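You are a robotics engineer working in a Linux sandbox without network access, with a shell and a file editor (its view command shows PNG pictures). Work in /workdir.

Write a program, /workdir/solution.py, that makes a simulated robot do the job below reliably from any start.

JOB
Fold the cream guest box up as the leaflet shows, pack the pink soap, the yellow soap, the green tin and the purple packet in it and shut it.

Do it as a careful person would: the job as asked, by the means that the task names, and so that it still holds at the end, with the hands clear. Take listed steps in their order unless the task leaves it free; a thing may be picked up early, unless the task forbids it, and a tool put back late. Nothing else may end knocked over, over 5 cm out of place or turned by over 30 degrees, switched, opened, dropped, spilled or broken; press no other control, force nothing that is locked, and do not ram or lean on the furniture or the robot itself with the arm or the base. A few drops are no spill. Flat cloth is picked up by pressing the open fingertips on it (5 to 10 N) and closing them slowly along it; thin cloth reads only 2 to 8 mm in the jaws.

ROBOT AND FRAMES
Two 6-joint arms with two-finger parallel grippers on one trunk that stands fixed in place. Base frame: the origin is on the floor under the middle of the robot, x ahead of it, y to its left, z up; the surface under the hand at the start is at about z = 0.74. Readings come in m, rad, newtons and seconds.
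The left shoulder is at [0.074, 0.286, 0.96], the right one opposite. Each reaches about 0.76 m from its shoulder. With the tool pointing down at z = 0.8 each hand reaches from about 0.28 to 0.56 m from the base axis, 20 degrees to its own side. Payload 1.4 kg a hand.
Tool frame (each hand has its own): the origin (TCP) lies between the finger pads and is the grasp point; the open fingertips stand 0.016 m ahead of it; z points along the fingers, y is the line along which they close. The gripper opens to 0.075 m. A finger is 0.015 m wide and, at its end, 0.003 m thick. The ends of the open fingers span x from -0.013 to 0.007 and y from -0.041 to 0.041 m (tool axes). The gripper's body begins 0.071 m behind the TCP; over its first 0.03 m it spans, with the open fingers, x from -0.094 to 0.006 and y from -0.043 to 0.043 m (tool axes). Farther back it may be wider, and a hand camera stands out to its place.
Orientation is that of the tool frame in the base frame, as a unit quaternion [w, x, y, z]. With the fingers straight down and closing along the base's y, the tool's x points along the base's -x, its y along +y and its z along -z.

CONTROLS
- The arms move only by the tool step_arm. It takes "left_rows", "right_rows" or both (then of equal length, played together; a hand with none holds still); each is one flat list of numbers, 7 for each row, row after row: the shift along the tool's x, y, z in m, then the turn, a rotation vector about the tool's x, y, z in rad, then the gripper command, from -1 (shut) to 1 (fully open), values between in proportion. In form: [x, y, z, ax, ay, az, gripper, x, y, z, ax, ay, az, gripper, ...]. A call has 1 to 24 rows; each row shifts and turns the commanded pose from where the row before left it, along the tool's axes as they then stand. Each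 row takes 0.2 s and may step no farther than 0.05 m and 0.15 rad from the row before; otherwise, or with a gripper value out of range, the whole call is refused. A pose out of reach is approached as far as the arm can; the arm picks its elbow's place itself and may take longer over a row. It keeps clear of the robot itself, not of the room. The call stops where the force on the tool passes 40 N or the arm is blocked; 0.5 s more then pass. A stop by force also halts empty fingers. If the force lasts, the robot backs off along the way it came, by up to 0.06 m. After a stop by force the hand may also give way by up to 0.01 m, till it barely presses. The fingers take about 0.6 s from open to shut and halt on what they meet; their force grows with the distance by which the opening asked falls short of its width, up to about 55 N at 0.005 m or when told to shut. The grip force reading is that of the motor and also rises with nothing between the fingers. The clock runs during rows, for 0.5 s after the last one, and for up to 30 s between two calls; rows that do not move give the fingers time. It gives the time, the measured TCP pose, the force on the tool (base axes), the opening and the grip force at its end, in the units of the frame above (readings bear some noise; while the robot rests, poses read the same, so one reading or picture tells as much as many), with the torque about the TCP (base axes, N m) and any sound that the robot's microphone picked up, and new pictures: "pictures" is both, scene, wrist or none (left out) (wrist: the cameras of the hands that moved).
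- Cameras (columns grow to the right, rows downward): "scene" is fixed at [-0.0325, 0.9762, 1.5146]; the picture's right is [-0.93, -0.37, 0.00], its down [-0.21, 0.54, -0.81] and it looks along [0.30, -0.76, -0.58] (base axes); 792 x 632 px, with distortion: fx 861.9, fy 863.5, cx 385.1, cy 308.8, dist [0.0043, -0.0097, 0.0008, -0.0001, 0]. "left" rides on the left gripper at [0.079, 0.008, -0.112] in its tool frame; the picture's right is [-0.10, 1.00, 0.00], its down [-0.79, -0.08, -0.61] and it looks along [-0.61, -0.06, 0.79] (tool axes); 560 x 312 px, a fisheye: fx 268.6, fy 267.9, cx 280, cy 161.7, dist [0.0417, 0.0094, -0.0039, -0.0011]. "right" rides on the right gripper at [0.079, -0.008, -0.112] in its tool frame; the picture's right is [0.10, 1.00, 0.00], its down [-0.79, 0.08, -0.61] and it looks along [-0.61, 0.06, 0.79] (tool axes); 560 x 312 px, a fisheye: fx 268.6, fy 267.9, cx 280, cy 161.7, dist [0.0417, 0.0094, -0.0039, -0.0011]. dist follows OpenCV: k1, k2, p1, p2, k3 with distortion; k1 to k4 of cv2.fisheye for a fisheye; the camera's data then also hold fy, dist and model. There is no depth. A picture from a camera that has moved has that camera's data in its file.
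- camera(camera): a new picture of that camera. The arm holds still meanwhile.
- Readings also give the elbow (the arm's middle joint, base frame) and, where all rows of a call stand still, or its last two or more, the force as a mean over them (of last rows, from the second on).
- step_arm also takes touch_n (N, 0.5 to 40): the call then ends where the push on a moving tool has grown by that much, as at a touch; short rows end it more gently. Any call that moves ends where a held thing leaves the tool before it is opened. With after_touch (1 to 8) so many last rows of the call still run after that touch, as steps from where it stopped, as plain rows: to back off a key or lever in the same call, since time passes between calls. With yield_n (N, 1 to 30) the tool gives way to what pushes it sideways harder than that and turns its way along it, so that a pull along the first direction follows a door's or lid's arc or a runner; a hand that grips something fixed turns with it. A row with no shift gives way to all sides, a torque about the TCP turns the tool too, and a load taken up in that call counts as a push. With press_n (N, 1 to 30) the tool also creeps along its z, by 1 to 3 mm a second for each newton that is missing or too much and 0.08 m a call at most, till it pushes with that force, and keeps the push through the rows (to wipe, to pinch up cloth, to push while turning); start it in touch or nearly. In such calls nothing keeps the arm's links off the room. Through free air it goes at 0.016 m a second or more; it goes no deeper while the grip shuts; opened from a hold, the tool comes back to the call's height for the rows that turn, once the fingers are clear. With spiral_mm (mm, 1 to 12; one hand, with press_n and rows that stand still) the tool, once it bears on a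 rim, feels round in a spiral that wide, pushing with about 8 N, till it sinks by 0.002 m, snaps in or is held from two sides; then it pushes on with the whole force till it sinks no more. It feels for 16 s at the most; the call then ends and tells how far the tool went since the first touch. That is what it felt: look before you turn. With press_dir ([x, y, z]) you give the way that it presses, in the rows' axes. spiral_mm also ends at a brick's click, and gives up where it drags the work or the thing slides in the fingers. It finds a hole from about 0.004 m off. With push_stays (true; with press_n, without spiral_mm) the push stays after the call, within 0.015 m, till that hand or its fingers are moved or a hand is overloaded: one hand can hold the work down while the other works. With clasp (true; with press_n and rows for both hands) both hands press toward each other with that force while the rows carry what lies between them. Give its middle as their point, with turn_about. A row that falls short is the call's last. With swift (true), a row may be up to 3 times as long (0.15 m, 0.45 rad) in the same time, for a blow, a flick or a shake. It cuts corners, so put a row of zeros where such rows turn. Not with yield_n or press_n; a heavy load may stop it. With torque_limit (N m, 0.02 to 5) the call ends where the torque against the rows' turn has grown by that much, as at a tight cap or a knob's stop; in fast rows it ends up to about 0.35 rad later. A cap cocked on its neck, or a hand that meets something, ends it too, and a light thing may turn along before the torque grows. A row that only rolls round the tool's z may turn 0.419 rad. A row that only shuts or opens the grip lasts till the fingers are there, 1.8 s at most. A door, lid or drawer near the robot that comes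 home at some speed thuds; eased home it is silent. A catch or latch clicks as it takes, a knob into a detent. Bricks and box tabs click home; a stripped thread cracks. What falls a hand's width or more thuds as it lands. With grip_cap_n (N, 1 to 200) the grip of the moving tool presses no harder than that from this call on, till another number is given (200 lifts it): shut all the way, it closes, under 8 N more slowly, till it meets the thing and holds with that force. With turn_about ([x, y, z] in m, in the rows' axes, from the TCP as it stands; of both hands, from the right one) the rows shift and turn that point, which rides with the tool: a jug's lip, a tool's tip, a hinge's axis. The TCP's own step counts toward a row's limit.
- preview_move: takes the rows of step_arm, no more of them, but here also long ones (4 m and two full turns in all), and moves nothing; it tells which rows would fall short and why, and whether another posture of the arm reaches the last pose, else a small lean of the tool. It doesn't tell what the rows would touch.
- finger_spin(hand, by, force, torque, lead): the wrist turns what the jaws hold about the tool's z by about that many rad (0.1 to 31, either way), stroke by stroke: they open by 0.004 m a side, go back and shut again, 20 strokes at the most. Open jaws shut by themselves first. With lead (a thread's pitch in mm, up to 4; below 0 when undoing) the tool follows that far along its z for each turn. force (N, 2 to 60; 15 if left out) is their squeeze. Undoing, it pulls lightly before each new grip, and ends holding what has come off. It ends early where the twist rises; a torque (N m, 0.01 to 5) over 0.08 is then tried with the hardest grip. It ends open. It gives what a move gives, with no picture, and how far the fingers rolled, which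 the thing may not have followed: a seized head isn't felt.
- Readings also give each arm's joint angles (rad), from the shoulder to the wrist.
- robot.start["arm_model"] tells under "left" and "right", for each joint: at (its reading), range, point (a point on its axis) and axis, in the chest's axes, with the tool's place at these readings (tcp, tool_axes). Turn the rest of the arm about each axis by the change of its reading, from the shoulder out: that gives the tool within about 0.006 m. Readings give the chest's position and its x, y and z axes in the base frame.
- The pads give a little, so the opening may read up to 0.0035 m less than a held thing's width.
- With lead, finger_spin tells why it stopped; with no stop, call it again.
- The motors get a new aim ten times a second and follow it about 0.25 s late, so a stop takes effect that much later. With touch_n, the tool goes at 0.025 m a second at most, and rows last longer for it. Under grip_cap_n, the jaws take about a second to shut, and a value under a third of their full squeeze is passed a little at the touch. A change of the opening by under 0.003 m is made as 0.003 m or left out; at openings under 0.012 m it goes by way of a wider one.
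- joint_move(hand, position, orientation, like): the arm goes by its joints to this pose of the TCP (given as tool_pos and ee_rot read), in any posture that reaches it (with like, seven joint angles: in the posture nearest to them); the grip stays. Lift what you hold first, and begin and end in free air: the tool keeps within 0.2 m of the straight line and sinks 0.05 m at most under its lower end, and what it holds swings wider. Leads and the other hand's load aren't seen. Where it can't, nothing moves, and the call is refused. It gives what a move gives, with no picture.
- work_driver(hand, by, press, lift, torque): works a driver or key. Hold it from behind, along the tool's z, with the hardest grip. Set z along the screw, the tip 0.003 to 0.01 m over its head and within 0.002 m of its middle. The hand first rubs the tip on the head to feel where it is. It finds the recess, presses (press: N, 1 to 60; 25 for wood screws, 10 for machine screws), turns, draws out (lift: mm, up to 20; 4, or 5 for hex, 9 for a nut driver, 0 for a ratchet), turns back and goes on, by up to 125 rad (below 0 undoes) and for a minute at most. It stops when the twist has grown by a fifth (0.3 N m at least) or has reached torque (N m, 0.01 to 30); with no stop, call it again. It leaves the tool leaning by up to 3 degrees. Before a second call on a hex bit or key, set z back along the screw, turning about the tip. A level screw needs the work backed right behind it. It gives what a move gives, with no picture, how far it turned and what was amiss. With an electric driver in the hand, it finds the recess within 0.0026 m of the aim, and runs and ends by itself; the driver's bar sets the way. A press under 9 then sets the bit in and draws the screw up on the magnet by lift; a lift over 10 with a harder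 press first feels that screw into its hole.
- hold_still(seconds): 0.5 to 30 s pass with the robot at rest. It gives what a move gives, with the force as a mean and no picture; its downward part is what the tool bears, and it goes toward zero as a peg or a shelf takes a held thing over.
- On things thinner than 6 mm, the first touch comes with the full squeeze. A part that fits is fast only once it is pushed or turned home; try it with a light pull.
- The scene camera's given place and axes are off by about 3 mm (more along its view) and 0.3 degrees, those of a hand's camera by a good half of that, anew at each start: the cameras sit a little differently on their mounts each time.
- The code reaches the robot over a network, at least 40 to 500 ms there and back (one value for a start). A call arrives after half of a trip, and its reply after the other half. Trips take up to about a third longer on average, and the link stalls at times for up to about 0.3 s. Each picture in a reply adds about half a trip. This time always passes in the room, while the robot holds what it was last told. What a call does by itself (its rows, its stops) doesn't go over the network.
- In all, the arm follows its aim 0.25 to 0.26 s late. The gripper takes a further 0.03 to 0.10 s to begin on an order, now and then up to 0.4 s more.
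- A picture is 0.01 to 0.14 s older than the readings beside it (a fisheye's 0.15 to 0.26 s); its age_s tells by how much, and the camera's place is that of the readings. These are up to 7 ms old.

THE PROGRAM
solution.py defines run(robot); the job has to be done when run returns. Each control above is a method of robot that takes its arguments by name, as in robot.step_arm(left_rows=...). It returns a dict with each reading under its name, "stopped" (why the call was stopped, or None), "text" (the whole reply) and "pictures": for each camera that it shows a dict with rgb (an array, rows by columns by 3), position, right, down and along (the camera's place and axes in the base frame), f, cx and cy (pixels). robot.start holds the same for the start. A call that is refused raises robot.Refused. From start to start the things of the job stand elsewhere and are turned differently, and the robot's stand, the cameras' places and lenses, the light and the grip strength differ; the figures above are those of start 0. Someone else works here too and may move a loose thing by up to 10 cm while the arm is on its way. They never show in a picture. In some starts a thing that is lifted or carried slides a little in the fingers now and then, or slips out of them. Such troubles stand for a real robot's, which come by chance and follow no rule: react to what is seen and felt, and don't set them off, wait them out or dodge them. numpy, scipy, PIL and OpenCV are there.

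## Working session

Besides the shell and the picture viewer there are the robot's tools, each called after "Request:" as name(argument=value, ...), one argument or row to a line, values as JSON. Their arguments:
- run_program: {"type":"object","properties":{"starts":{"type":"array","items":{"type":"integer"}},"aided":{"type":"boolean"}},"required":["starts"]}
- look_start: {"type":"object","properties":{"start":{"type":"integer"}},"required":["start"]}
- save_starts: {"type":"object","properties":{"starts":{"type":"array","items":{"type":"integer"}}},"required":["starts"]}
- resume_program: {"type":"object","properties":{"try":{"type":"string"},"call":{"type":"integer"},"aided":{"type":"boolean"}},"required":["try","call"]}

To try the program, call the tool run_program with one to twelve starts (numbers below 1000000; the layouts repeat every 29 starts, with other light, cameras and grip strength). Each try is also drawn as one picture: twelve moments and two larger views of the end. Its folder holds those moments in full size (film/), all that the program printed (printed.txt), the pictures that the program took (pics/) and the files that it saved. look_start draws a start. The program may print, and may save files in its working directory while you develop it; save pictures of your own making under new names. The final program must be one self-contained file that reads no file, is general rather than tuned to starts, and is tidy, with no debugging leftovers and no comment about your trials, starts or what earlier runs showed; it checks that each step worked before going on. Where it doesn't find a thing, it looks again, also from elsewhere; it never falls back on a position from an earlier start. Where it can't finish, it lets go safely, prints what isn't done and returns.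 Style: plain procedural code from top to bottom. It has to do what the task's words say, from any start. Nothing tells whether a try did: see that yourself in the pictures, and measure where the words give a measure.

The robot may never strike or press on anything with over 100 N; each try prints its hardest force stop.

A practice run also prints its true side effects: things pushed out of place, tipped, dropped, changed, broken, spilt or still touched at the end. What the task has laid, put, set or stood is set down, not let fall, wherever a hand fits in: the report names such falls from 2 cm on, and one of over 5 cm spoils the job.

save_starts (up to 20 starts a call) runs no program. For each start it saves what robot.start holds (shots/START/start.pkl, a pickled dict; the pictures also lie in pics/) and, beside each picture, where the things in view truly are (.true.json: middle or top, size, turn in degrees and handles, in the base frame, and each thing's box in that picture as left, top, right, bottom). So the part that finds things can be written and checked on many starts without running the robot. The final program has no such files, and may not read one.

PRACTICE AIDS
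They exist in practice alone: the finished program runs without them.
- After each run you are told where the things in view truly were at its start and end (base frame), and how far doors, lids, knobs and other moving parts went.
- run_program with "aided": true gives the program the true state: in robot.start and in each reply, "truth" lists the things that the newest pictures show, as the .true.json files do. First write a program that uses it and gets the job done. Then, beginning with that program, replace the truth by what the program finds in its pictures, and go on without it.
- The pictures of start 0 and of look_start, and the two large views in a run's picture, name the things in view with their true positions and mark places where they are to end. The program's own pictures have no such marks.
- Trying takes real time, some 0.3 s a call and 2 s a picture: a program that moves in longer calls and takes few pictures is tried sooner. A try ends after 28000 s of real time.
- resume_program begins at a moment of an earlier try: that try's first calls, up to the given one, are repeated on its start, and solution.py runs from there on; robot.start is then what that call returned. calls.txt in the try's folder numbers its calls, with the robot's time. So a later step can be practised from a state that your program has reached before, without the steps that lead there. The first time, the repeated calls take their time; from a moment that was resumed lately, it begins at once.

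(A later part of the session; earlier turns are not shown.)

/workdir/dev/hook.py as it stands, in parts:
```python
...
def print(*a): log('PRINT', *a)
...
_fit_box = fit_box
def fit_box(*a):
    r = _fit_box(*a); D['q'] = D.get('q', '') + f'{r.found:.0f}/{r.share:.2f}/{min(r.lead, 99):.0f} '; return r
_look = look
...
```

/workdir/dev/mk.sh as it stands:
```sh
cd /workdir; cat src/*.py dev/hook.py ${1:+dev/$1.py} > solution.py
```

```bash
cd /workdir; cat src/40_box.py
```

```text
# ---------------------------------------------------------------------------------- the blank

CARD = 2.7
HALF = CARD / 2
SIDE = {-1: 'left', 1: 'right'}


def panel_table():
    """Each panel's parent and its outline on the flat blank, which begins and ends on its hinge."""
    def both_halves(corners):
        return corners + [(-x, y) for x, y in corners[::-1]]

    panels = {'front wall': ('base', both_halves([(88, -66.5), (88, -105.6)])),
              'wall top': ('front wall', both_halves([(84.5, -105.6), (84.5, -112.4)])),
              'inner wall': ('wall top', both_halves([(84.5, -112.4), (81, -151), (65.5, -151), (64, -154),
                                                      (32, -154), (30.5, -151)])),
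              'back wall': ('base', both_halves([(88, 66.5), (88, 105.6)])),
              'lid': ('back wall', both_halves([(82.1, 105.6), (82.1, 228.7)])),
              'lid flap': ('lid', both_halves([(76.8, 228.7), (66.5, 259)]))}
    for sign, side in SIDE.items():
        for name, parent, corners in (
                ('side', 'base', [(86.5, -64.5), (126, -64.5), (126, 64.5), (86.5, 64.5)]),
                ('front ear', side + ' side', [(89.5, -63), (89.5, -115), (114, -115), (124, -96), (124, -63)]),
                ('back ear', side + ' side', [(89.5, 63), (89.5, 109), (114.5, 109), (124, 90), (124, 63)]),
                ('lid wing', 'lid', [(82.1, 111.6), (94, 116), (102, 124), (113.3, 144), (113.3, 210.5),
                                     (82.1, 222.5)])):
            panels[f'{side} {name}'] = parent, [(sign * x, y) for x, y in corners]
    table = {}
    for name, (parent, corners) in panels.items():
        outline = np.array([(x, y, HALF) for x, y in corners])
        if np.cross(outline[-1] - outline[0], outline.mean(0) - outline[0])[2] > 0:
            outline = outline[::-1]
        axis = unit(outline[0] - outline[-1])
        table[name] = dict(parent=parent, outline=outline, axis=axis, outward=np.cross([0, 0, 1], axis))
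    return table


PANELS = panel_table()
NUMBER = {name: number for number, name in enumerate(['base', *PANELS])}
BASE = np.array([(-86.5, -66.5, HALF), (86.5, -66.5, HALF), (86.5, 66.5, HALF), (-86.5, 66.5, HALF)])
OUTLINES = [BASE] + [panel['outline'] for panel in PANELS.values()]
CHART_ORIGIN = np.array([140, 170])


def chart_of_panels():
    """Which panel (-1: none) lies at each mm of the flat blank."""
    chart = np.full((440, 280), -1, np.int32)
    for number, outline in enumerate(OUTLINES):
        cv2.fillPoly(chart, [(outline[:, :2] + CHART_ORIGIN).round().astype(np.int32)], number)
    return chart


CHART = chart_of_panels()


def panel_at(points):
    x, y = np.moveaxis(np.clip(points[..., :2] + CHART_ORIGIN + 0.5, 0, [279, 439]).astype(int), -1, 0)
    return CHART[y, x]


def edge_samples():
    """Points along all cut edges and hinges of the flat blank."""
    rows = []
    for name, panel in PANELS.items():
        outline = panel['outline']
        children = [NUMBER[child] for child in PANELS if PANELS[child]['parent'] == name]
        for i, end in enumerate(outline):
            length, tangent = np.linalg.norm(end - outline[i - 1]), unit(end - outline[i - 1])
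            outward = np.cross(tangent, [0, 0, 1])
            for s in np.linspace(4, length - 4, int(length / 4 - 0.5) * (length > 9)):
                point = end - s * tangent
                neighbour = panel_at(point + 3.5 * outward)
                if neighbour not in children:
                    rows.append((point, tangent, outward, NUMBER[name], NUMBER[panel['parent']], i == 0, neighbour))
    names = 'point', 'tangent', 'outward', 'panel', 'parent', 'hinge', 'neighbour'
    return SimpleNamespace(**{name: np.array(column) for name, column in zip(names, zip(*rows))})


SAMPLES = edge_samples()
RIM = SAMPLES.neighbour < 0


def panel_frames(pose, folds):
    """The rotation and shift that take each panel from the flat blank to its place on the table."""
    turns, shifts = [rot_z(pose[2])], [np.array([pose[0], pose[1], 0])]
    for name, panel in PANELS.items():
        parent, pivot = NUMBER[panel['parent']], panel['outline'][0]
        turns.append(turns[parent] @ rotation(panel['axis'] * np.radians(folds[name])))
        shifts.append(shifts[parent] + (turns[parent] - turns[-1]) @ pivot)
    return np.array(turns), np.array(shifts)


def box_edges(view, pose, folds):
    """Points on the lines that the box shows from a camera, their tangents, and which of them face it.

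    A cut edge shows the line of its nearer face and, where the cut is in sight, that of the farther
    one as well. A hinge shows as a line where it forms the outline.
    """
    turns, shifts = panel_frames(pose, folds)
    own = turns[SAMPLES.panel]
    points, tangents, outward = (np.einsum('nij,nj->ni', own, v)
                                 for v in (SAMPLES.point, SAMPLES.tangent, SAMPLES.outward))
    points += shifts[SAMPLES.panel]
    sight = unit(view['p'] - points)
    nearer = own[:, :, 2] * np.sign((own[:, :, 2] * sight).sum(1, keepdims=True))
    sideways = unit(np.cross(tangents, sight))
    sideways *= np.sign((sideways * outward).sum(1, keepdims=True))
    in_outline = (np.einsum('nij,nj->ni', turns[SAMPLES.parent], SAMPLES.outward) * sideways).sum(1) < 0
    in_slit = ~RIM & ((turns[SAMPLES.neighbour][:, :, 2] * own[:, :, 2]).sum(1) > 0.997)
    first = points + HALF * np.where(SAMPLES.hinge[:, None], sideways, nearer)
    facing = np.r_[np.where(SAMPLES.hinge, in_outline, ~in_slit),
                   ~SAMPLES.hinge & ~in_slit & ((outward * sight).sum(1) > 0.1)]
    return np.vstack([first, points - HALF * nearer]), np.vstack([tangents, tangents]), facing


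def behind_card(view, pose, folds, points, wanted):
    """Which of the points of box_edges other wanted panels hide."""
    turns, shifts = panel_frames(pose, folds)
    local = (points - shifts[:, None]) @ turns
    sight = unit(view['p'] - points) @ turns
    distance = (HALF - local[..., 2]) / (sight[..., 2] + 1e-9)
    numbers = np.arange(len(turns))[:, None]
    hit = (panel_at(local + distance[..., None] * sight) == numbers) & (distance > 0)
    return (hit & (numbers != np.tile(SAMPLES.panel, 2)))[wanted].any(0)


def hangs_on(name, others):
    return name in others or name in PANELS and hangs_on(PANELS[name]['parent'], others)


def edges_in_sight(view, pose, folds, without=()):
    points, tangents, facing = box_edges(view, pose, folds)
    wanted = np.array([not hangs_on(name, without) for name in NUMBER])
    hidden = behind_card(view, pose, folds, points, wanted)
    chosen = np.flatnonzero(wanted[np.tile(SAMPLES.panel, 2)] & facing & ~hidden)
    return points[chosen], tangents[chosen], chosen


# ---------------------------------------------------------------------------------- seeing the box

def search_pose(views, pose, folds, without, reach, step, yaw_reach):
    """The pose on a grid round pose at which the box's edges meet those of the pictures best."""
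    views = [widened(view, max(2, round(step * (1.5 if view['fisheye'] else 1)))) for view in views]
    offsets = np.arange(-reach, reach + 0.1, step)
    shifts = np.array([(x, y, 0) for x in offsets for y in offsets])
    stride = 2 + step // 3
    best, best_reward = pose, -np.inf
    for yaw in np.arange(-yaw_reach, yaw_reach + 0.1, step / 2):
        reward = -(np.linalg.norm(shifts, axis=1) / reach + abs(yaw) / yaw_reach)
        for view in views:
            points, tangents, _ = edges_in_sight(view, pose + [0, 0, yaw], folds, without)
            reward += stride * edge_reward(view, points[::stride] + shifts[:, None], tangents[::stride])
        if reward.max() > best_reward:
            best, best_reward = pose + shifts[reward.argmax()] + [0, 0, yaw], reward.max()
    return best


def aligned(view, pose, folds, without):
    """The view shifted by a few pixels, so that it agrees with the leading camera about the box."""
    pixels, _, layer, share = edge_pixels(view, *edges_in_sight(view, pose, folds, without)[:2])
    shifts = np.array(list(np.ndindex(17, 17))) - 8
    reward = view['reward'][(layer, *pixel_index(view, pixels + shifts[:, None]))] @ share
    return dict(view, centre=view['centre'] + shifts[np.argmax(reward - 0.5 * np.linalg.norm(shifts, axis=1))])


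def any_fold(name, low, high):
    """The states to choose from for one fold."""
    return [{name: float(angle)} for angle in range(low, high + 1, 2)]


def search_states(views, pose, folds, states, without):
    """The state that explains most edges which no other panel explains, and its lead over all unlike it."""
    moving = np.array([hangs_on(name, states[0]) for name in NUMBER])[np.tile(SAMPLES.panel, 2)]
    rewards = np.zeros(len(states))
    for view in views:
        points, tangents, _ = edges_in_sight(view, pose, folds, [*without, *states[0]])
        strokes = project(view, points[:, None] + tangents[:, None] * [[-2], [2]]).round().astype(np.int32)
        taken = cv2.polylines(np.zeros(view['hidden'].shape, np.uint8), list(strokes), False, 1, 5) > 0
        for number, state in enumerate(states):
            points, tangents, chosen = edges_in_sight(view, pose, {**folds, **state}, without)
            pixels, _, layer, share = edge_pixels(view, points, tangents)
            index = pixel_index(view, pixels)
            reward = view['reward'][(layer, *index)]
            rewards[number] += np.where(moving[chosen] & taken[index], np.minimum(reward, 0), reward) @ share
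    angles = np.cumsum([list(state.values()) for state in states], 1)
    unlike = abs(angles - angles[rewards.argmax()]).max(1) > 14
    return states[rewards.argmax()], rewards.max() - rewards[unlike].max(initial=-np.inf)


def refine_box(views, pose, folds, spreads, reaches, without=()):
    """Fit the pose and the folds named in spreads; also tell how many edge points are in sight and found."""
    def unpack(x):
        slips = x[3 + len(spreads):].reshape(-1, 2)
        return (x[:3], {**folds, **dict(zip(spreads, x[3:]))},
                [dict(view, centre=view['centre'] + slip) for view, slip in zip(views, slips)])

    def misfit(x):
        x_pose, x_folds, x_views = unpack(x)
        return np.concatenate([((project(view, box_edges(view, x_pose, x_folds)[0][chosen]) - pixels) * normals).sum(1)
                               for view, (chosen, pixels, normals) in zip(x_views, matches)])

    x = expected = np.r_[pose, [folds[name] for name in spreads], np.zeros(2 * len(views))]
    spread = np.r_[10, 10, 5, list(spreads.values()), 0.15, 0.15, np.ones(2 * len(views) - 2)]
    for reach in reaches:
        now_pose, now_folds, now_views = unpack(x)
        matches, clear, share = [], [], []
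        for view in now_views:
            points, tangents, chosen = edges_in_sight(view, now_pose, now_folds, without)
            pixels, normals, clearness = nearest_edges(view, points, tangents, reach)
            matches.append((chosen, pixels, normals))
            clear = np.r_[clear, clearness]
            share = np.r_[share, edge_pixels(view, points, tangents)[3]]
        x = robust_fit(misfit, 2 * clear, x, expected, spread, 0.4 * reach)
    found = share @ ((abs(misfit(x)) < 1.3) & (clear > 0.12 * share))
    return (*unpack(x)[:2], share.sum(), found)


def fit_box(views, choices, reach, step, yaw_reach, as_expected=False):
    """Find the box near where it was; choices holds a list of states for each part that may have moved."""
    folds, lead = dict(box.folds), np.inf
    loose = waiting = [name for states in choices for name in states[0]]
    unsure = [] if as_expected else loose
    pose = search_pose(views, box.pose, folds, unsure, reach, step, yaw_reach)
    if step > 3:
        pose = search_pose(views, pose, folds, unsure, 12, 2, 5)
    pose = refine_box(views, pose, folds, {}, (4, 2.5), unsure)[0]
    views = [widened(views[0], 2)] + [aligned(widened(view, 2), pose, folds, unsure) for view in views[1:]]
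    for states in choices:
        waiting = waiting[len(states[0]):]
        state, margin = search_states(views, pose, folds, states, waiting)
        folds, lead = {**folds, **state}, min(lead, margin)
    spreads = {name: 6 if name in loose else 2 for name in PANELS if name in loose or folds[name] != 0}
    pose, fitted, in_sight, found = refine_box(views, pose, folds, spreads, (3, 2, 2))
    folds.update({name: fitted[name] for name in loose})
    return SimpleNamespace(pose=pose, folds=folds, found=found, share=found / (in_sight + 1), lead=lead)


def lid_total():
    return box.folds['back wall'] + box.folds['lid']


def look(hand, *choices):
    """Update the box's pose and folds from all cameras, led by that of this hand; in doubt look from higher up."""
    earlier = []
    for height, heading in ((150, -25), (200, 20), (None, None)):
        views = [take_view(camera) for camera in (hand, 'scene', OTHER[hand])] + earlier
        fit = fit_box(views, choices, 24, 3, 12, as_expected=lid_total() > 140)     # the lid then hides the rest
        if fit.share < 0.55:
            fit = max(fit, fit_box(views, choices, 160, 8, 90), key=lambda fit: fit.found)
        if fit.found > 60 and fit.share > 0.45 and (fit.lead > 2.5 or not height):
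            box.pose, box.folds = fit.pose, fit.folds
            return
        if height:
            earlier.append(views[0])
            height = max(height, aimed_tip(hand)[0][2])
            rise(hand, height)
            y = box.pose[1] + (60 if hand == 'left' else -170)
            travel_over(hand, (min(box.pose[0] - 20, 380), y, height), attitude(heading, 12, 180))
    raise RuntimeError('the box cannot be made out')


def look_from(hand, p, R, *choices):
    arms[hand].finger = 0
    rise(hand, min(p[2], 75))
    travel(hand, p, R, 75)
    look(hand, *choices)
```

```bash
cd /workdir; sed -i 's/^def fit_box(\*a):/def fit_box(*a, **k):/; s/r = _fit_box(\*a);/r = _fit_box(*a, **k);/' dev/hook.py; sh dev/mk.sh x5; python3 - <<'E'
import ast,builtins,collections
import glob
s=''.join(open(f).read() for f in sorted(glob.glob('/workdir/src/*.py')))
t=ast.parse(s)
names=collections.Counter(n.name for n in t.body if isinstance(n,ast.FunctionDef))
print([k for k,v in names.items() if v>1], len(s.split('\n')))
import symtable
top=symtable.symtable(s,'s','exec')
defined={x.get_name() for x in top.get_symbols() if x.is_assigned() or x.is_imported() or x.is_namespace()}|set(dir(builtins))
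used=set()
def walk(tb):
    for x in tb.get_symbols():
        if x.is_global() and x.is_referenced():
            used.add(x.get_name())
            if x.get_name() not in defined: print('undefined',x.get_name(),tb.get_name())
    for c in tb.get_children(): walk(c)
walk(top)
print('unused',[k for k in defined-set(dir(builtins)) if k not in used])
E
grep -n "^def \(take_view\|look\|fit_arm\|calibrate\|survey_table\|choose_first_side\|find_in_view\|fold_side\|fold_ears\|fold_front\|fold_wing\|fold_lid\|pack_things\|shut_lid\|lock_front\|tuck_flap\)(" solution.py
```

```text
[] 2123
unused ['run', 'x']
518:def take_view(camera):
825:def look(hand, *choices):
906:def fit_arm(hand, sightings):
935:def calibrate(count):
1237:def survey_table():
1285:def choose_first_side():
1448:def fold_side(sign):
1504:def fold_ears(sign):
1631:def lock_front():
1652:def fold_front():
1729:def fold_wing(sign):
1735:def fold_lid():
1786:def find_in_view(view, name):
1996:def tuck_flap():
2042:def shut_lid():
2104:def pack_things():
2174:def take_view(c):
2180:def look(hand, *choices):
2189:def fit_arm(h, s):
2192:def calibrate(n):
2197:def survey_table():
2200:def choose_first_side():
2203:def find_in_view(v, name):
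```

Request:
run_program(
  starts=[154,155,156,162,163,166,167,169,170,171,172,173],
  aided=true,
)

```text
start 154: the program ran to its end; ended at 1540 s after 948 calls; force stops 0; side effects: none; picture: runs/072_start154/film.png
truly, at the start (base frame, m): cream guest box middle [0.519, 0.1, 0.741], turned 77.0 degrees; pink soap middle [0.52, -0.294, 0.756], turned 78.0 degrees; cream guest box inside top [0.517, 0.1, 0.743], turned 77.0 degrees; yellow soap middle [0.537, -0.212, 0.756], turned 78.0 degrees; green tin middle [0.446, -0.279, 0.755], turned 78.0 degrees; purple packet middle [0.463, -0.196, 0.756], turned 78.0 degrees; cream guest box left lid wing middle [0.332, 0.044, 0.741], turned to 0.0 degrees (shut 90.0, open 0.0); cream guest box lid flap middle [0.281, 0.154, 0.741], turned to 0.0 degrees (shut 90.0, open 0.0); cream guest box lid middle [0.356, 0.137, 0.741], turned to 0.0 degrees (shut 90.0, open 0.0); cream guest box left back ear middle [0.412, 0.016, 0.741], turned to 0.0 degrees (shut 90.0, open 0.0); cream guest box back wall middle [0.435, 0.119, 0.741], turned to -0.0 degrees (shut 90.0, open 0.0); cream guest box right lid wing middle [0.375, 0.232, 0.741], turned to 0.0 degrees (shut 90.0, open 0.0); cherry wood tray middle [0.491, -0.245, 0.746], turned 78.0 degrees; cream guest box left side middle [0.495, -0.004, 0.741], turned to 0.0 degrees (shut 90.0, open 0.0); cream guest box right back ear middle [0.459, 0.222, 0.741], turned to 0.0 degrees (shut 90.0, open 0.0); cream guest box right side middle [0.543, 0.203, 0.741], turned to 0.0 degrees (shut 90.0, open 0.0)
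truly, at the end (base frame, m): cream guest box middle [0.381, 0.029, 0.741], turned -8.0 degrees; pink soap middle [0.344, 0.071, 0.754], turned 101.0 degrees; cream guest box inside top [0.381, 0.031, 0.743], turned -8.0 degrees; yellow soap middle [0.351, 0.009, 0.754], turned 100.0 degrees; green tin middle [0.399, 0.058, 0.753], turned 100.0 degrees; purple packet middle [0.421, 0.005, 0.754], turned 82.0 degrees; cherry wood tray middle [0.491, -0.245, 0.746], turned 78.0 degrees; cream guest box wall top middle [0.372, -0.034, 0.78], turned to 91.3 degrees (shut 90.0, open 0.0); cream guest box front wall middle [0.372, -0.037, 0.761], turned to 89.2 degrees (shut 90.0, open 0.0); cream guest box left lid wing middle [0.297, 0.114, 0.834], turned to 22.6 degrees (shut 90.0, open 0.0); cream guest box left side middle [0.295, 0.041, 0.761], turned to 89.0 degrees (shut 90.0, open 0.0); cream guest box lid middle [0.392, 0.107, 0.833], turned to 49.0 degrees (shut 90.0, open 0.0); cream guest box lid flap middle [0.388, 0.08, 0.896], turned to 67.9 degrees (shut 90.0, open 0.0); cream guest box left back ear middle [0.326, 0.102, 0.761], turned to 86.7 degrees (shut 90.0, open 0.0); cream guest box right side middle [0.467, 0.017, 0.761], turned to 89.1 degrees (shut 90.0, open 0.0); cream guest box back wall middle [0.392, 0.107, 0.757], turned to 52.2 degrees (shut 90.0, open 0.0)
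truly, parts that move: cream guest box left lid wing turns from 90 (shut) to 0 (open) degrees: 0 at the start, 0 to 131.4 on the way, 22.6 at the end; cream guest box lid flap turns from 90 (shut) to 0 (open) degrees: 0 at the start, 0 to 116.9 on the way, 67.9 at the end; cream guest box lid turns from 90 (shut) to 0 (open) degrees: 0 at the start, -1.5 to 83.2 on the way, 49 at the end; cream guest box left back ear turns from 90 (shut) to 0 (open) degrees: 0 at the start, -8 to 145.6 on the way, 86.7 at the end; cream guest box back wall turns from 90 (shut) to 0 (open) degrees: -0 at the start, -0.4 to 90.9 on the way, 52.2 at the end; cream guest box right lid wing turns from 90 (shut) to 0 (open) degrees: 0 at the start, 0 to 172 on the way, 89.4 at the end; cream guest box left side turns from 90 (shut) to 0 (open) degrees: 0 at the start, 0 to 139.9 on the way, 89 at the end; cream guest box right back ear turns from 90 (shut) to 0 (open) degrees: 0 at the start, -24.1 to 147 on the way, 87.5 at the end

start 155: the program ran to its end; ended at 1312 s after 731 calls; force stops 0; side effects: none; picture: runs/072_start155/film.png
truly, at the start (base frame, m): cream guest box middle [0.47, 0.163, 0.741], turned -173.0 degrees; pink soap middle [0.329, -0.213, 0.756], turned -16.0 degrees; cream guest box inside top [0.47, 0.161, 0.743], turned -173.0 degrees; yellow soap middle [0.409, -0.237, 0.756], turned -16.0 degrees; green tin middle [0.35, -0.14, 0.755], turned -16.0 degrees; purple packet middle [0.43, -0.164, 0.756], turned -16.0 degrees; cherry wood tray middle [0.38, -0.189, 0.746], turned -16.0 degrees; cream guest box right back ear middle [0.375, 0.065, 0.741], turned to 0.0 degrees (shut 90.0, open 0.0); cream guest box right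 side middle [0.364, 0.15, 0.741], turned to 0.0 degrees (shut 90.0, open 0.0); cream guest box right lid wing middle [0.395, -0.018, 0.741], turned to 0.0 degrees (shut 90.0, open 0.0); cream guest box right front ear middle [0.354, 0.237, 0.741], turned to -0.0 degrees (shut 90.0, open 0.0); cream guest box lid flap middle [0.499, -0.079, 0.741], turned to 0.0 degrees (shut 90.0, open 0.0); cream guest box back wall middle [0.48, 0.077, 0.741], turned to -0.0 degrees (shut 90.0, open 0.0); cream guest box lid middle [0.49, -0.003, 0.741], turned to 0.0 degrees (shut 90.0, open 0.0); cream guest box front wall middle [0.459, 0.248, 0.741], turned to -0.0 degrees (shut 90.0, open 0.0); cream guest box wall top middle [0.456, 0.271, 0.741], turned to -0.0 degrees (shut 90.0, open 0.0)
truly, at the end (base frame, m): cream guest box middle [0.383, 0.091, 0.741], turned -2.0 degrees; cream guest box inside top [0.383, 0.093, 0.743], turned -2.0 degrees; cherry wood tray middle [0.38, -0.189, 0.746], turned -16.0 degrees; cream guest box wall top middle [0.381, 0.028, 0.781], turned to 89.7 degrees (shut 90.0, open 0.0); cream guest box back wall middle [0.386, 0.159, 0.761], turned to 87.0 degrees (shut 90.0, open 0.0); cream guest box left front ear middle [0.319, 0.03, 0.761], turned to 89.5 degrees (shut 90.0, open 0.0); cream guest box front wall middle [0.381, 0.025, 0.761], turned to 89.2 degrees (shut 90.0, open 0.0); cream guest box inner wall middle [0.381, 0.032, 0.761], turned to 89.3 degrees (shut 90.0, open 0.0); cream guest box left lid wing middle [0.302, 0.1, 0.763], turned to 92.3 degrees (shut 90.0, open 0.0); cream guest box lid middle [0.383, 0.098, 0.777], turned to 96.1 degrees (shut 90.0, open 0.0); cream guest box left side middle [0.297, 0.094, 0.761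], turned to 89.7 degrees (shut 90.0, open 0.0); cream guest box right lid wing middle [0.465, 0.094, 0.763], turned to 90.4 degrees (shut 90.0, open 0.0); cream guest box right side middle [0.47, 0.088, 0.761], turned to 89.7 degrees (shut 90.0, open 0.0); muddy handkerchief middle [0.097, -0.582, 0.761], its own corners [[0.217, -0.502, 0.761], [0.024, -0.462, 0.761], [-0.017, -0.657, 0.761], [0.176, -0.697, 0.761]], 100% lying open; damp guest towel middle [0.452, -0.622, 0.775], its own corners [[0.543, -0.591, 0.763], [0.444, -0.536, 0.763], [0.294, -0.714, 0.763], [0.549, -0.728, 0.764]], 49% lying open
truly, parts that move: cream guest box right back ear turns from 90 (shut) to 0 (open) degrees: 0 at the start, -33.2 to 146.4 on the way, 90.1 at the end; cream guest box right side turns from 90 (shut) to 0 (open) degrees: 0 at the start, 0 to 149.4 on the way, 89.7 at the end; cream guest box right lid wing turns from 90 (shut) to 0 (open) degrees: 0 at the start, 0 to 170 on the way, 90.4 at the end; cream guest box right front ear turns from 90 (shut) to 0 (open) degrees: -0 at the start, -32.5 to 146.9 on the way, 89.5 at the end; cream guest box lid flap turns from 90 (shut) to 0 (open) degrees: 0 at the start, 0 to 107.9 on the way, 83.2 at the end; cream guest box back wall turns from 90 (shut) to 0 (open) degrees: -0 at the start, -0.3 to 90.7 on the way, 87 at the end; cream guest box lid turns from 90 (shut) to 0 (open) degrees: 0 at the start, -1 to 96.1 on the way, 96.1 at the end; cream guest box front wall turns from 90 (shut) to 0 (open) degrees: -0 at the start, -1.5 to 90.5 on the way, 89.2 at the end

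start 156: the program ran to its end; ended at 1282 s after 698 calls; force stops 0; side effects: none; picture: runs/072_start156/film.png
truly, at the start (base frame, m): cream guest box middle [0.55, 0.217, 0.741], turned 44.0 degrees; pink soap middle [0.386, -0.158, 0.756], turned -6.0 degrees; cream guest box inside top [0.549, 0.219, 0.743], turned 44.0 degrees; yellow soap middle [0.47, -0.167, 0.756], turned -6.0 degrees; green tin middle [0.394, -0.083, 0.755], turned -6.0 degrees; purple packet middle [0.477, -0.091, 0.756], turned -6.0 degrees; damp guest towel middle [0.502, -0.621, 0.775], its own corners [[0.594, -0.591, 0.763], [0.494, -0.536, 0.763], [0.344, -0.714, 0.763], [0.599, -0.728, 0.764]], 49% lying open; cream guest box left back ear middle [0.415, 0.206, 0.741], turned to 0.0 degrees (shut 90.0, open 0.0); cream guest box left lid wing middle [0.363, 0.274, 0.741], turned to 0.0 degrees (shut 90.0, open 0.0); muddy handkerchief middle [0.148, -0.582, 0.761], its own corners [[0.267, -0.502, 0.761], [0.074, -0.462, 0.761], [0.033, -0.657, 0.761], [0.226, -0.696, 0.761]], 100% lying open; cream guest box left side middle [0.473, 0.144, 0.741], turned to 0.0 degrees (shut 90.0, open 0.0); cream guest box left front ear middle [0.534, 0.081, 0.741], turned to -0.0 degrees (shut 90.0, open 0.0); cream guest box back wall middle [0.491, 0.28, 0.741], turned to -0.0 degrees (shut 90.0, open 0.0); cream guest box lid middle [0.435, 0.338, 0.741], turned to 0.0 degrees (shut 90.0, open 0.0); cream guest box lid flap middle [0.382, 0.394, 0.741], turned to 0.0 degrees (shut 90.0, open 0.0); cherry wood tray middle [0.432, -0.125, 0.746], turned -6.0 degrees
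truly, at the end (base frame, m): cream guest box middle [0.376, 0.1, 0.741], turned -2.0 degrees; cream guest box inside top [0.376, 0.101, 0.743], turned -2.0 degrees; cherry wood tray middle [0.432, -0.125, 0.746], turned -6.0 degrees; cream guest box back wall middle [0.378, 0.167, 0.761], turned to 87.0 degrees (shut 90.0, open 0.0); cream guest box wall top middle [0.374, 0.036, 0.781], turned to 88.3 degrees (shut 90.0, open 0.0); cream guest box left front ear middle [0.311, 0.038, 0.761], turned to 89.5 degrees (shut 90.0, open 0.0); cream guest box front wall middle [0.374, 0.033, 0.761], turned to 89.2 degrees (shut 90.0, open 0.0); cream guest box inner wall middle [0.374, 0.04, 0.762], turned to 90.7 degrees (shut 90.0, open 0.0); cream guest box left lid wing middle [0.294, 0.108, 0.763], turned to 90.8 degrees (shut 90.0, open 0.0); cream guest box left side middle [0.289, 0.102, 0.761], turned to 89.7 degrees (shut 90.0, open 0.0); cream guest box lid middle [0.376, 0.107, 0.777], turned to 96.0 degrees (shut 90.0, open 0.0); muddy handkerchief middle [0.148, -0.582, 0.761], its own corners [[0.267, -0.502, 0.761], [0.074, -0.462, 0.761], [0.033, -0.657, 0.761], [0.226, -0.696, 0.761]], 100% lying open; cream guest box right side middle [0.462, 0.097, 0.761], turned to 89.7 degrees (shut 90.0, open 0.0); damp guest towel middle [0.502, -0.621, 0.775], its own corners [[0.594, -0.591, 0.763], [0.494, -0.536, 0.763], [0.344, -0.714, 0.763], [0.599, -0.728, 0.764]], 49% lying open
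truly, parts that move: cream guest box left back ear turns from 90 (shut) to 0 (open) degrees: 0 at the start, -17 to 146.6 on the way, 89.5 at the end; cream guest box left lid wing turns from 90 (shut) to 0 (open) degrees: 0 at the start, 0 to 161.4 on the way, 90.8 at the end; cream guest box left side turns from 90 (shut) to 0 (open) degrees: 0 at the start, 0 to 143.6 on the way, 89.7 at the end; cream guest box left front ear turns from 90 (shut) to 0 (open) degrees: -0 at the start, -16.6 to 146.9 on the way, 89.5 at the end; cream guest box back wall turns from 90 (shut) to 0 (open) degrees: -0 at the start, -0.2 to 90.7 on the way, 87 at the end; cream guest box lid turns from 90 (shut) to 0 (open) degrees: 0 at the start, -1.6 to 96 on the way, 96 at the end; cream guest box lid flap turns from 90 (shut) to 0 (open) degrees: 0 at the start, 0 to 108.6 on the way, 83.2 at the end; cream guest box right lid wing turns from 90 (shut) to 0 (open) degrees: 0 at the start, 0 to 170.3 on the way, 90.4 at the end

start 162: the program ran to its end; ended at 1421 s after 875 calls; force stops 0; side effects: none; picture: runs/072_start162/film.png
truly, at the start (base frame, m): cream guest box middle [0.329, 0.206, 0.741], turned -15.0 degrees; pink soap middle [0.459, -0.147, 0.756], turned 139.0 degrees; cream guest box inside top [0.33, 0.208, 0.743], turned -15.0 degrees; yellow soap middle [0.395, -0.092, 0.756], turned 139.0 degrees; green tin middle [0.409, -0.204, 0.755], turned 139.0 degrees; purple packet middle [0.345, -0.15, 0.756], turned 139.0 degrees; cream guest box front wall middle [0.308, 0.123, 0.741], turned to -0.0 degrees (shut 90.0, open 0.0); cream guest box right side middle [0.432, 0.18, 0.741], turned to 0.0 degrees (shut 90.0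, open 0.0); cherry wood tray middle [0.402, -0.148, 0.746], turned 139.0 degrees; cream guest box back wall middle [0.351, 0.29, 0.741], turned to -0.0 degrees (shut 90.0, open 0.0); cream guest box wall top middle [0.302, 0.101, 0.741], turned to -0.0 degrees (shut 90.0, open 0.0); cream guest box right front ear middle [0.41, 0.095, 0.741], turned to -0.0 degrees (shut 90.0, open 0.0); cream guest box left side middle [0.227, 0.233, 0.741], turned to 0.0 degrees (shut 90.0, open 0.0); cream guest box inner wall middle [0.296, 0.079, 0.741], turned to 0.0 degrees (shut 90.0, open 0.0); cream guest box right back ear middle [0.453, 0.262, 0.741], turned to 0.0 degrees (shut 90.0, open 0.0); cream guest box left front ear middle [0.205, 0.148, 0.741], turned to -0.0 degrees (shut 90.0, open 0.0)
truly, at the end (base frame, m): cream guest box middle [0.346, 0.096, 0.741], turned -5.0 degrees; cream guest box inside top [0.347, 0.098, 0.743], turned -5.0 degrees; cherry wood tray middle [0.402, -0.148, 0.746], turned 139.0 degrees; cream guest box left back ear middle [0.288, 0.165, 0.761], turned to 89.5 degrees (shut 90.0, open 0.0); cream guest box wall top middle [0.341, 0.033, 0.781], turned to 87.4 degrees (shut 90.0, open 0.0); cream guest box back wall middle [0.352, 0.163, 0.761], turned to 87.0 degrees (shut 90.0, open 0.0); cream guest box front wall middle [0.34, 0.029, 0.761], turned to 89.2 degrees (shut 90.0, open 0.0); cream guest box left front ear middle [0.279, 0.038, 0.761], turned to 89.5 degrees (shut 90.0, open 0.0); cream guest box inner wall middle [0.341, 0.036, 0.762], turned to 91.6 degrees (shut 90.0, open 0.0); guest box leaflet middle [0.609, 0.284, 0.873], turned -98.0 degrees; cream guest box left lid wing middle [0.267, 0.108, 0.763],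 turned to 96.8 degrees (shut 90.0, open 0.0); cream guest box lid middle [0.347, 0.103, 0.777], turned to 96.0 degrees (shut 90.0, open 0.0); cream guest box left side middle [0.26, 0.104, 0.761], turned to 89.7 degrees (shut 90.0, open 0.0); damp guest towel middle [0.352, -0.622, 0.775], its own corners [[0.443, -0.591, 0.763], [0.344, -0.536, 0.763], [0.194, -0.714, 0.763], [0.449, -0.728, 0.764]], 49% lying open; cream guest box right lid wing middle [0.429, 0.094, 0.763], turned to 89.6 degrees (shut 90.0, open 0.0); cream guest box right side middle [0.433, 0.088, 0.761], turned to 89.7 degrees (shut 90.0, open 0.0)
truly, parts that move: cream guest box front wall turns from 90 (shut) to 0 (open) degrees: -0 at the start, -1.4 to 89.5 on the way, 89.2 at the end; cream guest box right side turns from 90 (shut) to 0 (open) degrees: 0 at the start, 0 to 144.2 on the way, 89.7 at the end; cream guest box back wall turns from 90 (shut) to 0 (open) degrees: -0 at the start, -0.2 to 90.7 on the way, 87 at the end; cream guest box wall top turns from 90 (shut) to 0 (open) degrees: -0 at the start, -0.1 to 98.3 on the way, 87.4 at the end; cream guest box right front ear turns from 90 (shut) to 0 (open) degrees: -0 at the start, -18.2 to 146.5 on the way, 89.5 at the end; cream guest box left side turns from 90 (shut) to 0 (open) degrees: 0 at the start, 0 to 142.1 on the way, 89.7 at the end; cream guest box inner wall turns from 90 (shut) to 0 (open) degrees: 0 at the start, -2.3 to 104 on the way, 91.6 at the end; cream guest box right back ear turns from 90 (shut) to 0 (open) degrees: 0 at the start, -18.6 to 146.6 on the way, 90 at the end

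start 163: the program ran to its end; ended at 1266 s after 751 calls; force stops 1, the hardest at 40 N; side effects: none; picture: runs/072_start163/film.png
truly, at the start (base frame, m): cream guest box middle [0.404, 0.163, 0.741], turned -18.0 degrees; pink soap middle [0.381, -0.235, 0.756], turned 46.0 degrees; cream guest box inside top [0.405, 0.165, 0.743], turned -18.0 degrees; yellow soap middle [0.439, -0.175, 0.756], turned 46.0 degrees; green tin middle [0.326, -0.183, 0.755], turned 46.0 degrees; purple packet middle [0.384, -0.122, 0.756], turned 46.0 degrees; cream guest box left front ear middle [0.277, 0.113, 0.741], turned to -0.0 degrees (shut 90.0, open 0.0); cream guest box front wall middle [0.378, 0.081, 0.741], turned to -0.0 degrees (shut 90.0, open 0.0); cream guest box wall top middle [0.371, 0.059, 0.741], turned to -0.0 degrees (shut 90.0, open 0.0); cream guest box inner wall middle [0.364, 0.038, 0.741], turned to 0.0 degrees (shut 90.0, open 0.0); cream guest box left side middle [0.303, 0.196, 0.741], turned to 0.0 degrees (shut 90.0, open 0.0); cherry wood tray middle [0.383, -0.179, 0.746], turned 46.0 degrees; cream guest box right front ear middle [0.478, 0.047, 0.741], turned to -0.0 degrees (shut 90.0, open 0.0); cream guest box left back ear middle [0.33, 0.277, 0.741], turned to 0.0 degrees (shut 90.0, open 0.0); cream guest box back wall middle [0.431, 0.245, 0.741], turned to -0.0 degrees (shut 90.0, open 0.0); cream guest box right side middle [0.505, 0.13, 0.741], turned to 0.0 degrees (shut 90.0, open 0.0)
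truly, at the end (base frame, m): cream guest box middle [0.377, 0.087, 0.741], turned 1.0 degrees; cream guest box inside top [0.377, 0.089, 0.743], turned 1.0 degrees; cherry wood tray middle [0.383, -0.179, 0.746], turned 46.0 degrees; cream guest box wall top middle [0.378, 0.024, 0.781], turned to 88.1 degrees (shut 90.0, open 0.0); cream guest box left front ear middle [0.315, 0.023, 0.761], turned to 89.5 degrees (shut 90.0, open 0.0); cream guest box front wall middle [0.378, 0.021, 0.761], turned to 89.2 degrees (shut 90.0, open 0.0); cream guest box back wall middle [0.377, 0.155, 0.761], turned to 87.0 degrees (shut 90.0, open 0.0); cream guest box inner wall middle [0.378, 0.028, 0.762], turned to 90.9 degrees (shut 90.0, open 0.0); cream guest box left lid wing middle [0.295, 0.092, 0.763], turned to 89.4 degrees (shut 90.0, open 0.0); cream guest box lid middle [0.377, 0.094, 0.777], turned to 96.0 degrees (shut 90.0, open 0.0); cream guest box left side middle [0.291, 0.087, 0.761], turned to 89.7 degrees (shut 90.0, open 0.0); cream guest box right lid wing middle [0.459, 0.093, 0.763], turned to 89.7 degrees (shut 90.0, open 0.0); damp guest towel middle [0.402, -0.622, 0.775], its own corners [[0.493, -0.591, 0.763], [0.394, -0.536, 0.763], [0.244, -0.714, 0.763], [0.499, -0.728, 0.764]], 49% lying open; cream guest box right side middle [0.464, 0.088, 0.761], turned to 89.7 degrees (shut 90.0, open 0.0)
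truly, parts that move: cream guest box left front ear turns from 90 (shut) to 0 (open) degrees: -0 at the start, -12.7 to 147.1 on the way, 89.5 at the end; cream guest box front wall turns from 90 (shut) to 0 (open) degrees: -0 at the start, -1.6 to 90.6 on the way, 89.2 at the end; cream guest box wall top turns from 90 (shut) to 0 (open) degrees: -0 at the start, -0.1 to 98.3 on the way, 88.1 at the end; cream guest box inner wall turns from 90 (shut) to 0 (open) degrees: 0 at the start, -4.7 to 110 on the way, 90.9 at the end; cream guest box left side turns from 90 (shut) to 0 (open) degrees: 0 at the start, 0 to 142.2 on the way, 89.7 at the end; cream guest box right front ear turns from 90 (shut) to 0 (open) degrees: -0 at the start, -26.1 to 146.5 on the way, 89.5 at the end; cream guest box left back ear turns from 90 (shut) to 0 (open) degrees: 0 at the start, -13 to 146.5 on the way, 89.5 at the end; cream guest box back wall turns from 90 (shut) to 0 (open) degrees: -0 at the start, -0.2 to 90.7 on the way, 87 at the end

start 166: the program ran to its end; ended at 1372 s after 792 calls; force stops 0; side effects: none; picture: runs/072_start166/film.png
truly, at the start (base frame, m): cream guest box middle [0.429, 0.128, 0.741], turned 27.0 degrees; pink soap middle [0.489, -0.225, 0.756], turned 141.0 degrees; cream guest box inside top [0.428, 0.129, 0.743], turned 27.0 degrees; yellow soap middle [0.424, -0.173, 0.756], turned 141.0 degrees; green tin middle [0.442, -0.285, 0.755], turned 141.0 degrees; purple packet middle [0.376, -0.232, 0.756], turned 141.0 degrees; cream guest box left side middle [0.334, 0.079, 0.741], turned to 0.0 degrees (shut 90.0, open 0.0); cream guest box left front ear middle [0.374, 0.002, 0.741], turned to -0.0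 degrees (shut 90.0, open 0.0); cherry wood tray middle [0.433, -0.229, 0.746], turned 141.0 degrees; cream guest box left back ear middle [0.296, 0.156, 0.741], turned to 0.0 degrees (shut 90.0, open 0.0); cream guest box front wall middle [0.468, 0.051, 0.741], turned to -0.0 degrees (shut 90.0, open 0.0); cream guest box wall top middle [0.478, 0.031, 0.741], turned to -0.0 degrees (shut 90.0, open 0.0); cream guest box left lid wing middle [0.266, 0.235, 0.741], turned to 0.0 degrees (shut 90.0, open 0.0); cream guest box back wall middle [0.389, 0.205, 0.741], turned to -0.0 degrees (shut 90.0, open 0.0); cream guest box inner wall middle [0.489, 0.011, 0.741], turned to 0.0 degrees (shut 90.0, open 0.0); cream guest box lid middle [0.352, 0.277, 0.741], turned to 0.0 degrees (shut 90.0, open 0.0)
truly, at the end (base frame, m): cream guest box middle [0.382, 0.09, 0.741], turned 0.0 degrees; cream guest box inside top [0.382, 0.092, 0.743], turned 0.0 degrees; cherry wood tray middle [0.433, -0.229, 0.746], turned 141.0 degrees; cream guest box wall top middle [0.382, 0.027, 0.781], turned to 88.9 degrees (shut 90.0, open 0.0); cream guest box left front ear middle [0.32, 0.026, 0.761], turned to 89.5 degrees (shut 90.0, open 0.0); cream guest box back wall middle [0.381, 0.158, 0.761], turned to 87.0 degrees (shut 90.0, open 0.0); cream guest box front wall middle [0.382, 0.023, 0.761], turned to 89.2 degrees (shut 90.0, open 0.0); cream guest box inner wall middle [0.382, 0.031, 0.761], turned to 90.1 degrees (shut 90.0, open 0.0); cream guest box left lid wing middle [0.299, 0.095, 0.763], turned to 88.3 degrees (shut 90.0, open 0.0); cream guest box lid middle [0.382, 0.097, 0.777], turned to 96.1 degrees (shut 90.0, open 0.0); cream guest box left side middle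 [0.295, 0.09, 0.761], turned to 89.7 degrees (shut 90.0, open 0.0); cream guest box right side middle [0.468, 0.091, 0.761], turned to 90.1 degrees (shut 90.0, open 0.0)
truly, parts that move: cream guest box left side turns from 90 (shut) to 0 (open) degrees: 0 at the start, 0 to 142.2 on the way, 89.7 at the end; cream guest box left front ear turns from 90 (shut) to 0 (open) degrees: -0 at the start, -12.6 to 146.2 on the way, 89.5 at the end; cream guest box left back ear turns from 90 (shut) to 0 (open) degrees: 0 at the start, -13 to 146.7 on the way, 89.4 at the end; cream guest box front wall turns from 90 (shut) to 0 (open) degrees: -0 at the start, -1.3 to 90.2 on the way, 89.2 at the end; cream guest box wall top turns from 90 (shut) to 0 (open) degrees: -0 at the start, -0.2 to 98.3 on the way, 88.9 at the end; cream guest box left lid wing turns from 90 (shut) to 0 (open) degrees: 0 at the start, 0 to 162.4 on the way, 88.3 at the end; cream guest box back wall turns from 90 (shut) to 0 (open) degrees: -0 at the start, -0.6 to 90.7 on the way, 87 at the end; cream guest box inner wall turns from 90 (shut) to 0 (open) degrees: 0 at the start, -2.3 to 111 on the way, 90.1 at the end

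start 167: the program ran to its end; ended at 1454 s after 710 calls; force stops 0; side effects: none; picture: runs/072_start167/film.png
truly, at the start (base frame, m): cream guest box middle [0.539, 0.202, 0.741], turned 34.0 degrees; pink soap middle [0.568, -0.05, 0.756], turned -154.0 degrees; cream guest box inside top [0.538, 0.203, 0.743], turned 34.0 degrees; yellow soap middle [0.493, -0.087, 0.756], turned -154.0 degrees; green tin middle [0.602, -0.118, 0.755], turned -154.0 degrees; purple packet middle [0.526, -0.155, 0.756], turned -154.0 degrees; cream guest box left back ear middle [0.403, 0.212, 0.741], turned to 0.0 degrees (shut 90.0, open 0.0); cream guest box left side middle [0.451, 0.142, 0.741], turned to 0.0 degrees (shut 90.0, open 0.0); cream guest box left lid wing middle [0.363, 0.287, 0.741], turned to 0.0 degrees (shut 90.0, open 0.0); muddy handkerchief middle [0.148, -0.582, 0.761], its own corners [[0.267, -0.502, 0.761], [0.074, -0.462, 0.761], [0.033, -0.657, 0.761], [0.226, -0.696, 0.761]], 100% lying open; cream guest box left front ear middle [0.501, 0.07, 0.741], turned to -0.0 degrees (shut 90.0, open 0.0); cream guest box back wall middle [0.49, 0.273, 0.741], turned to -0.0 degrees (shut 90.0, open 0.0); cream guest box lid middle [0.444, 0.34, 0.741], turned to 0.0 degrees (shut 90.0, open 0.0); damp guest towel middle [0.502, -0.621, 0.775], its own corners [[0.594, -0.591, 0.763], [0.494, -0.536, 0.763], [0.344, -0.714, 0.763], [0.599, -0.728, 0.764]], 49% lying open; cream guest box lid flap middle [0.4, 0.403, 0.741], turned to 0.0 degrees (shut 90.0, open 0.0); cream guest box front wall middle [0.587, 0.131, 0.741], turned to -0.0 degrees (shut 90.0, open 0.0)
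truly, at the end (base frame, m): cream guest box middle [0.391, 0.103, 0.741], turned 0.0 degrees; pink soap middle [0.568, -0.05, 0.756], turned -154.0 degrees; cream guest box inside top [0.391, 0.105, 0.743], turned 0.0 degrees; cream guest box back wall middle [0.39, 0.171, 0.761], turned to 87.0 degrees (shut 90.0, open 0.0); cream guest box left front ear middle [0.329, 0.039, 0.761], turned to 89.5 degrees (shut 90.0, open 0.0); cream guest box wall top middle [0.391, 0.039, 0.781], turned to 90.4 degrees (shut 90.0, open 0.0); cherry wood tray middle [0.547, -0.102, 0.746], turned -154.0 degrees; cream guest box front wall middle [0.391, 0.036, 0.761], turned to 89.2 degrees (shut 90.0, open 0.0); cream guest box inner wall middle [0.391, 0.043, 0.761], turned to 88.6 degrees (shut 90.0, open 0.0); cream guest box left lid wing middle [0.309, 0.108, 0.763], turned to 92.7 degrees (shut 90.0, open 0.0); cream guest box left side middle [0.304, 0.102, 0.761], turned to 89.7 degrees (shut 90.0, open 0.0); cream guest box lid middle [0.391, 0.11, 0.777], turned to 96.0 degrees (shut 90.0, open 0.0); muddy handkerchief middle [0.148, -0.582, 0.761], its own corners [[0.267, -0.502, 0.761], [0.074, -0.462, 0.761], [0.033, -0.657, 0.761], [0.226, -0.696, 0.761]], 100% lying open; cream guest box right side middle [0.477, 0.104, 0.761], turned to 89.7 degrees (shut 90.0, open 0.0)
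truly, parts that move: cream guest box left back ear turns from 90 (shut) to 0 (open) degrees: 0 at the start, -12.2 to 146.4 on the way, 89.4 at the end; cream guest box left side turns from 90 (shut) to 0 (open) degrees: 0 at the start, 0 to 141.8 on the way, 89.7 at the end; cream guest box left lid wing turns from 90 (shut) to 0 (open) degrees: 0 at the start, 0 to 158.4 on the way, 92.7 at the end; cream guest box left front ear turns from 90 (shut) to 0 (open) degrees: -0 at the start, -11.8 to 146.7 on the way, 89.5 at the end; cream guest box back wall turns from 90 (shut) to 0 (open) degrees: -0 at the start, -0.2 to 90.7 on the way, 87 at the end; cream guest box lid turns from 90 (shut) to 0 (open) degrees: 0 at the start, -0.5 to 96 on the way, 96 at the end; cream guest box lid flap turns from 90 (shut) to 0 (open) degrees: 0 at the start, 0 to 109.3 on the way, 83.3 at the end; cream guest box front wall turns from 90 (shut) to 0 (open) degrees: -0 at the start, -1.3 to 90.7 on the way, 89.2 at the end

start 169: the program ran to its end; ended at 1089 s after 680 calls; force stops 0; side effects: none; picture: runs/072_start169/film.png
truly, at the start (base frame, m): cream guest box middle [0.401, 0.2, 0.741], turned 27.0 degrees; pink soap middle [0.499, -0.138, 0.756], turned 137.0 degrees; cream guest box inside top [0.4, 0.202, 0.743], turned 27.0 degrees; yellow soap middle [0.437, -0.081, 0.756], turned 137.0 degrees; green tin middle [0.447, -0.193, 0.755], turned 137.0 degrees; purple packet middle [0.385, -0.136, 0.756], turned 137.0 degrees; cream guest box left side middle [0.306, 0.152, 0.741], turned to 0.0 degrees (shut 90.0, open 0.0); cream guest box left front ear middle [0.347, 0.074, 0.741], turned to -0.0 degrees (shut 90.0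, open 0.0); cherry wood tray middle [0.442, -0.137, 0.746], turned 137.0 degrees; cream guest box left back ear middle [0.268, 0.228, 0.741], turned to 0.0 degrees (shut 90.0, open 0.0); cream guest box front wall middle [0.44, 0.124, 0.741], turned to -0.0 degrees (shut 90.0, open 0.0); cream guest box wall top middle [0.451, 0.103, 0.741], turned to -0.0 degrees (shut 90.0, open 0.0); cream guest box inner wall middle [0.461, 0.083, 0.741], turned to 0.0 degrees (shut 90.0, open 0.0); cream guest box back wall middle [0.361, 0.277, 0.741], turned to -0.0 degrees (shut 90.0, open 0.0); cream guest box left lid wing middle [0.238, 0.307, 0.741], turned to 0.0 degrees (shut 90.0, open 0.0); cream guest box lid middle [0.324, 0.349, 0.741], turned to 0.0 degrees (shut 90.0, open 0.0)
truly, at the end (base frame, m): cream guest box middle [0.381, 0.113, 0.741], turned 2.0 degrees; cream guest box inside top [0.38, 0.114, 0.743], turned 2.0 degrees; cherry wood tray middle [0.442, -0.137, 0.746], turned 137.0 degrees; cream guest box back wall middle [0.378, 0.18, 0.761], turned to 87.0 degrees (shut 90.0, open 0.0); cream guest box lid middle [0.38, 0.12, 0.777], turned to 96.0 degrees (shut 90.0, open 0.0); cream guest box wall top middle [0.383, 0.049, 0.781], turned to 90.6 degrees (shut 90.0, open 0.0); cream guest box left front ear middle [0.32, 0.047, 0.761], turned to 89.5 degrees (shut 90.0, open 0.0); cream guest box left lid wing middle [0.299, 0.115, 0.763], turned to 90.5 degrees (shut 90.0, open 0.0); cream guest box front wall middle [0.383, 0.046, 0.761], turned to 89.2 degrees (shut 90.0, open 0.0); cream guest box left side middle [0.294, 0.11, 0.761], turned to 89.7 degrees (shut 90.0, open 0.0); cream guest box inner wall middle [0.383, 0.053, 0.761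], turned to 88.3 degrees (shut 90.0, open 0.0); cream guest box right side middle [0.467, 0.116, 0.761], turned to 89.7 degrees (shut 90.0, open 0.0); damp guest towel middle [0.402, -0.622, 0.775], its own corners [[0.493, -0.591, 0.763], [0.394, -0.536, 0.763], [0.244, -0.714, 0.763], [0.499, -0.728, 0.764]], 49% lying open
truly, parts that move: cream guest box left side turns from 90 (shut) to 0 (open) degrees: 0 at the start, 0 to 143.1 on the way, 89.7 at the end; cream guest box left front ear turns from 90 (shut) to 0 (open) degrees: -0 at the start, -14.6 to 146.8 on the way, 89.5 at the end; cream guest box left back ear turns from 90 (shut) to 0 (open) degrees: 0 at the start, -14.9 to 146.2 on the way, 89.4 at the end; cream guest box front wall turns from 90 (shut) to 0 (open) degrees: -0 at the start, -3.1 to 90.4 on the way, 89.2 at the end; cream guest box wall top turns from 90 (shut) to 0 (open) degrees: -0 at the start, -0.4 to 98.2 on the way, 90.6 at the end; cream guest box inner wall turns from 90 (shut) to 0 (open) degrees: 0 at the start, -0.4 to 102.3 on the way, 88.3 at the end; cream guest box back wall turns from 90 (shut) to 0 (open) degrees: -0 at the start, -0.2 to 90.7 on the way, 87 at the end; cream guest box left lid wing turns from 90 (shut) to 0 (open) degrees: 0 at the start, 0 to 161.3 on the way, 90.5 at the end

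start 170: the program ran to its end; ended at 1230 s after 877 calls; force stops 0; side effects: none; picture: runs/072_start170/film.png
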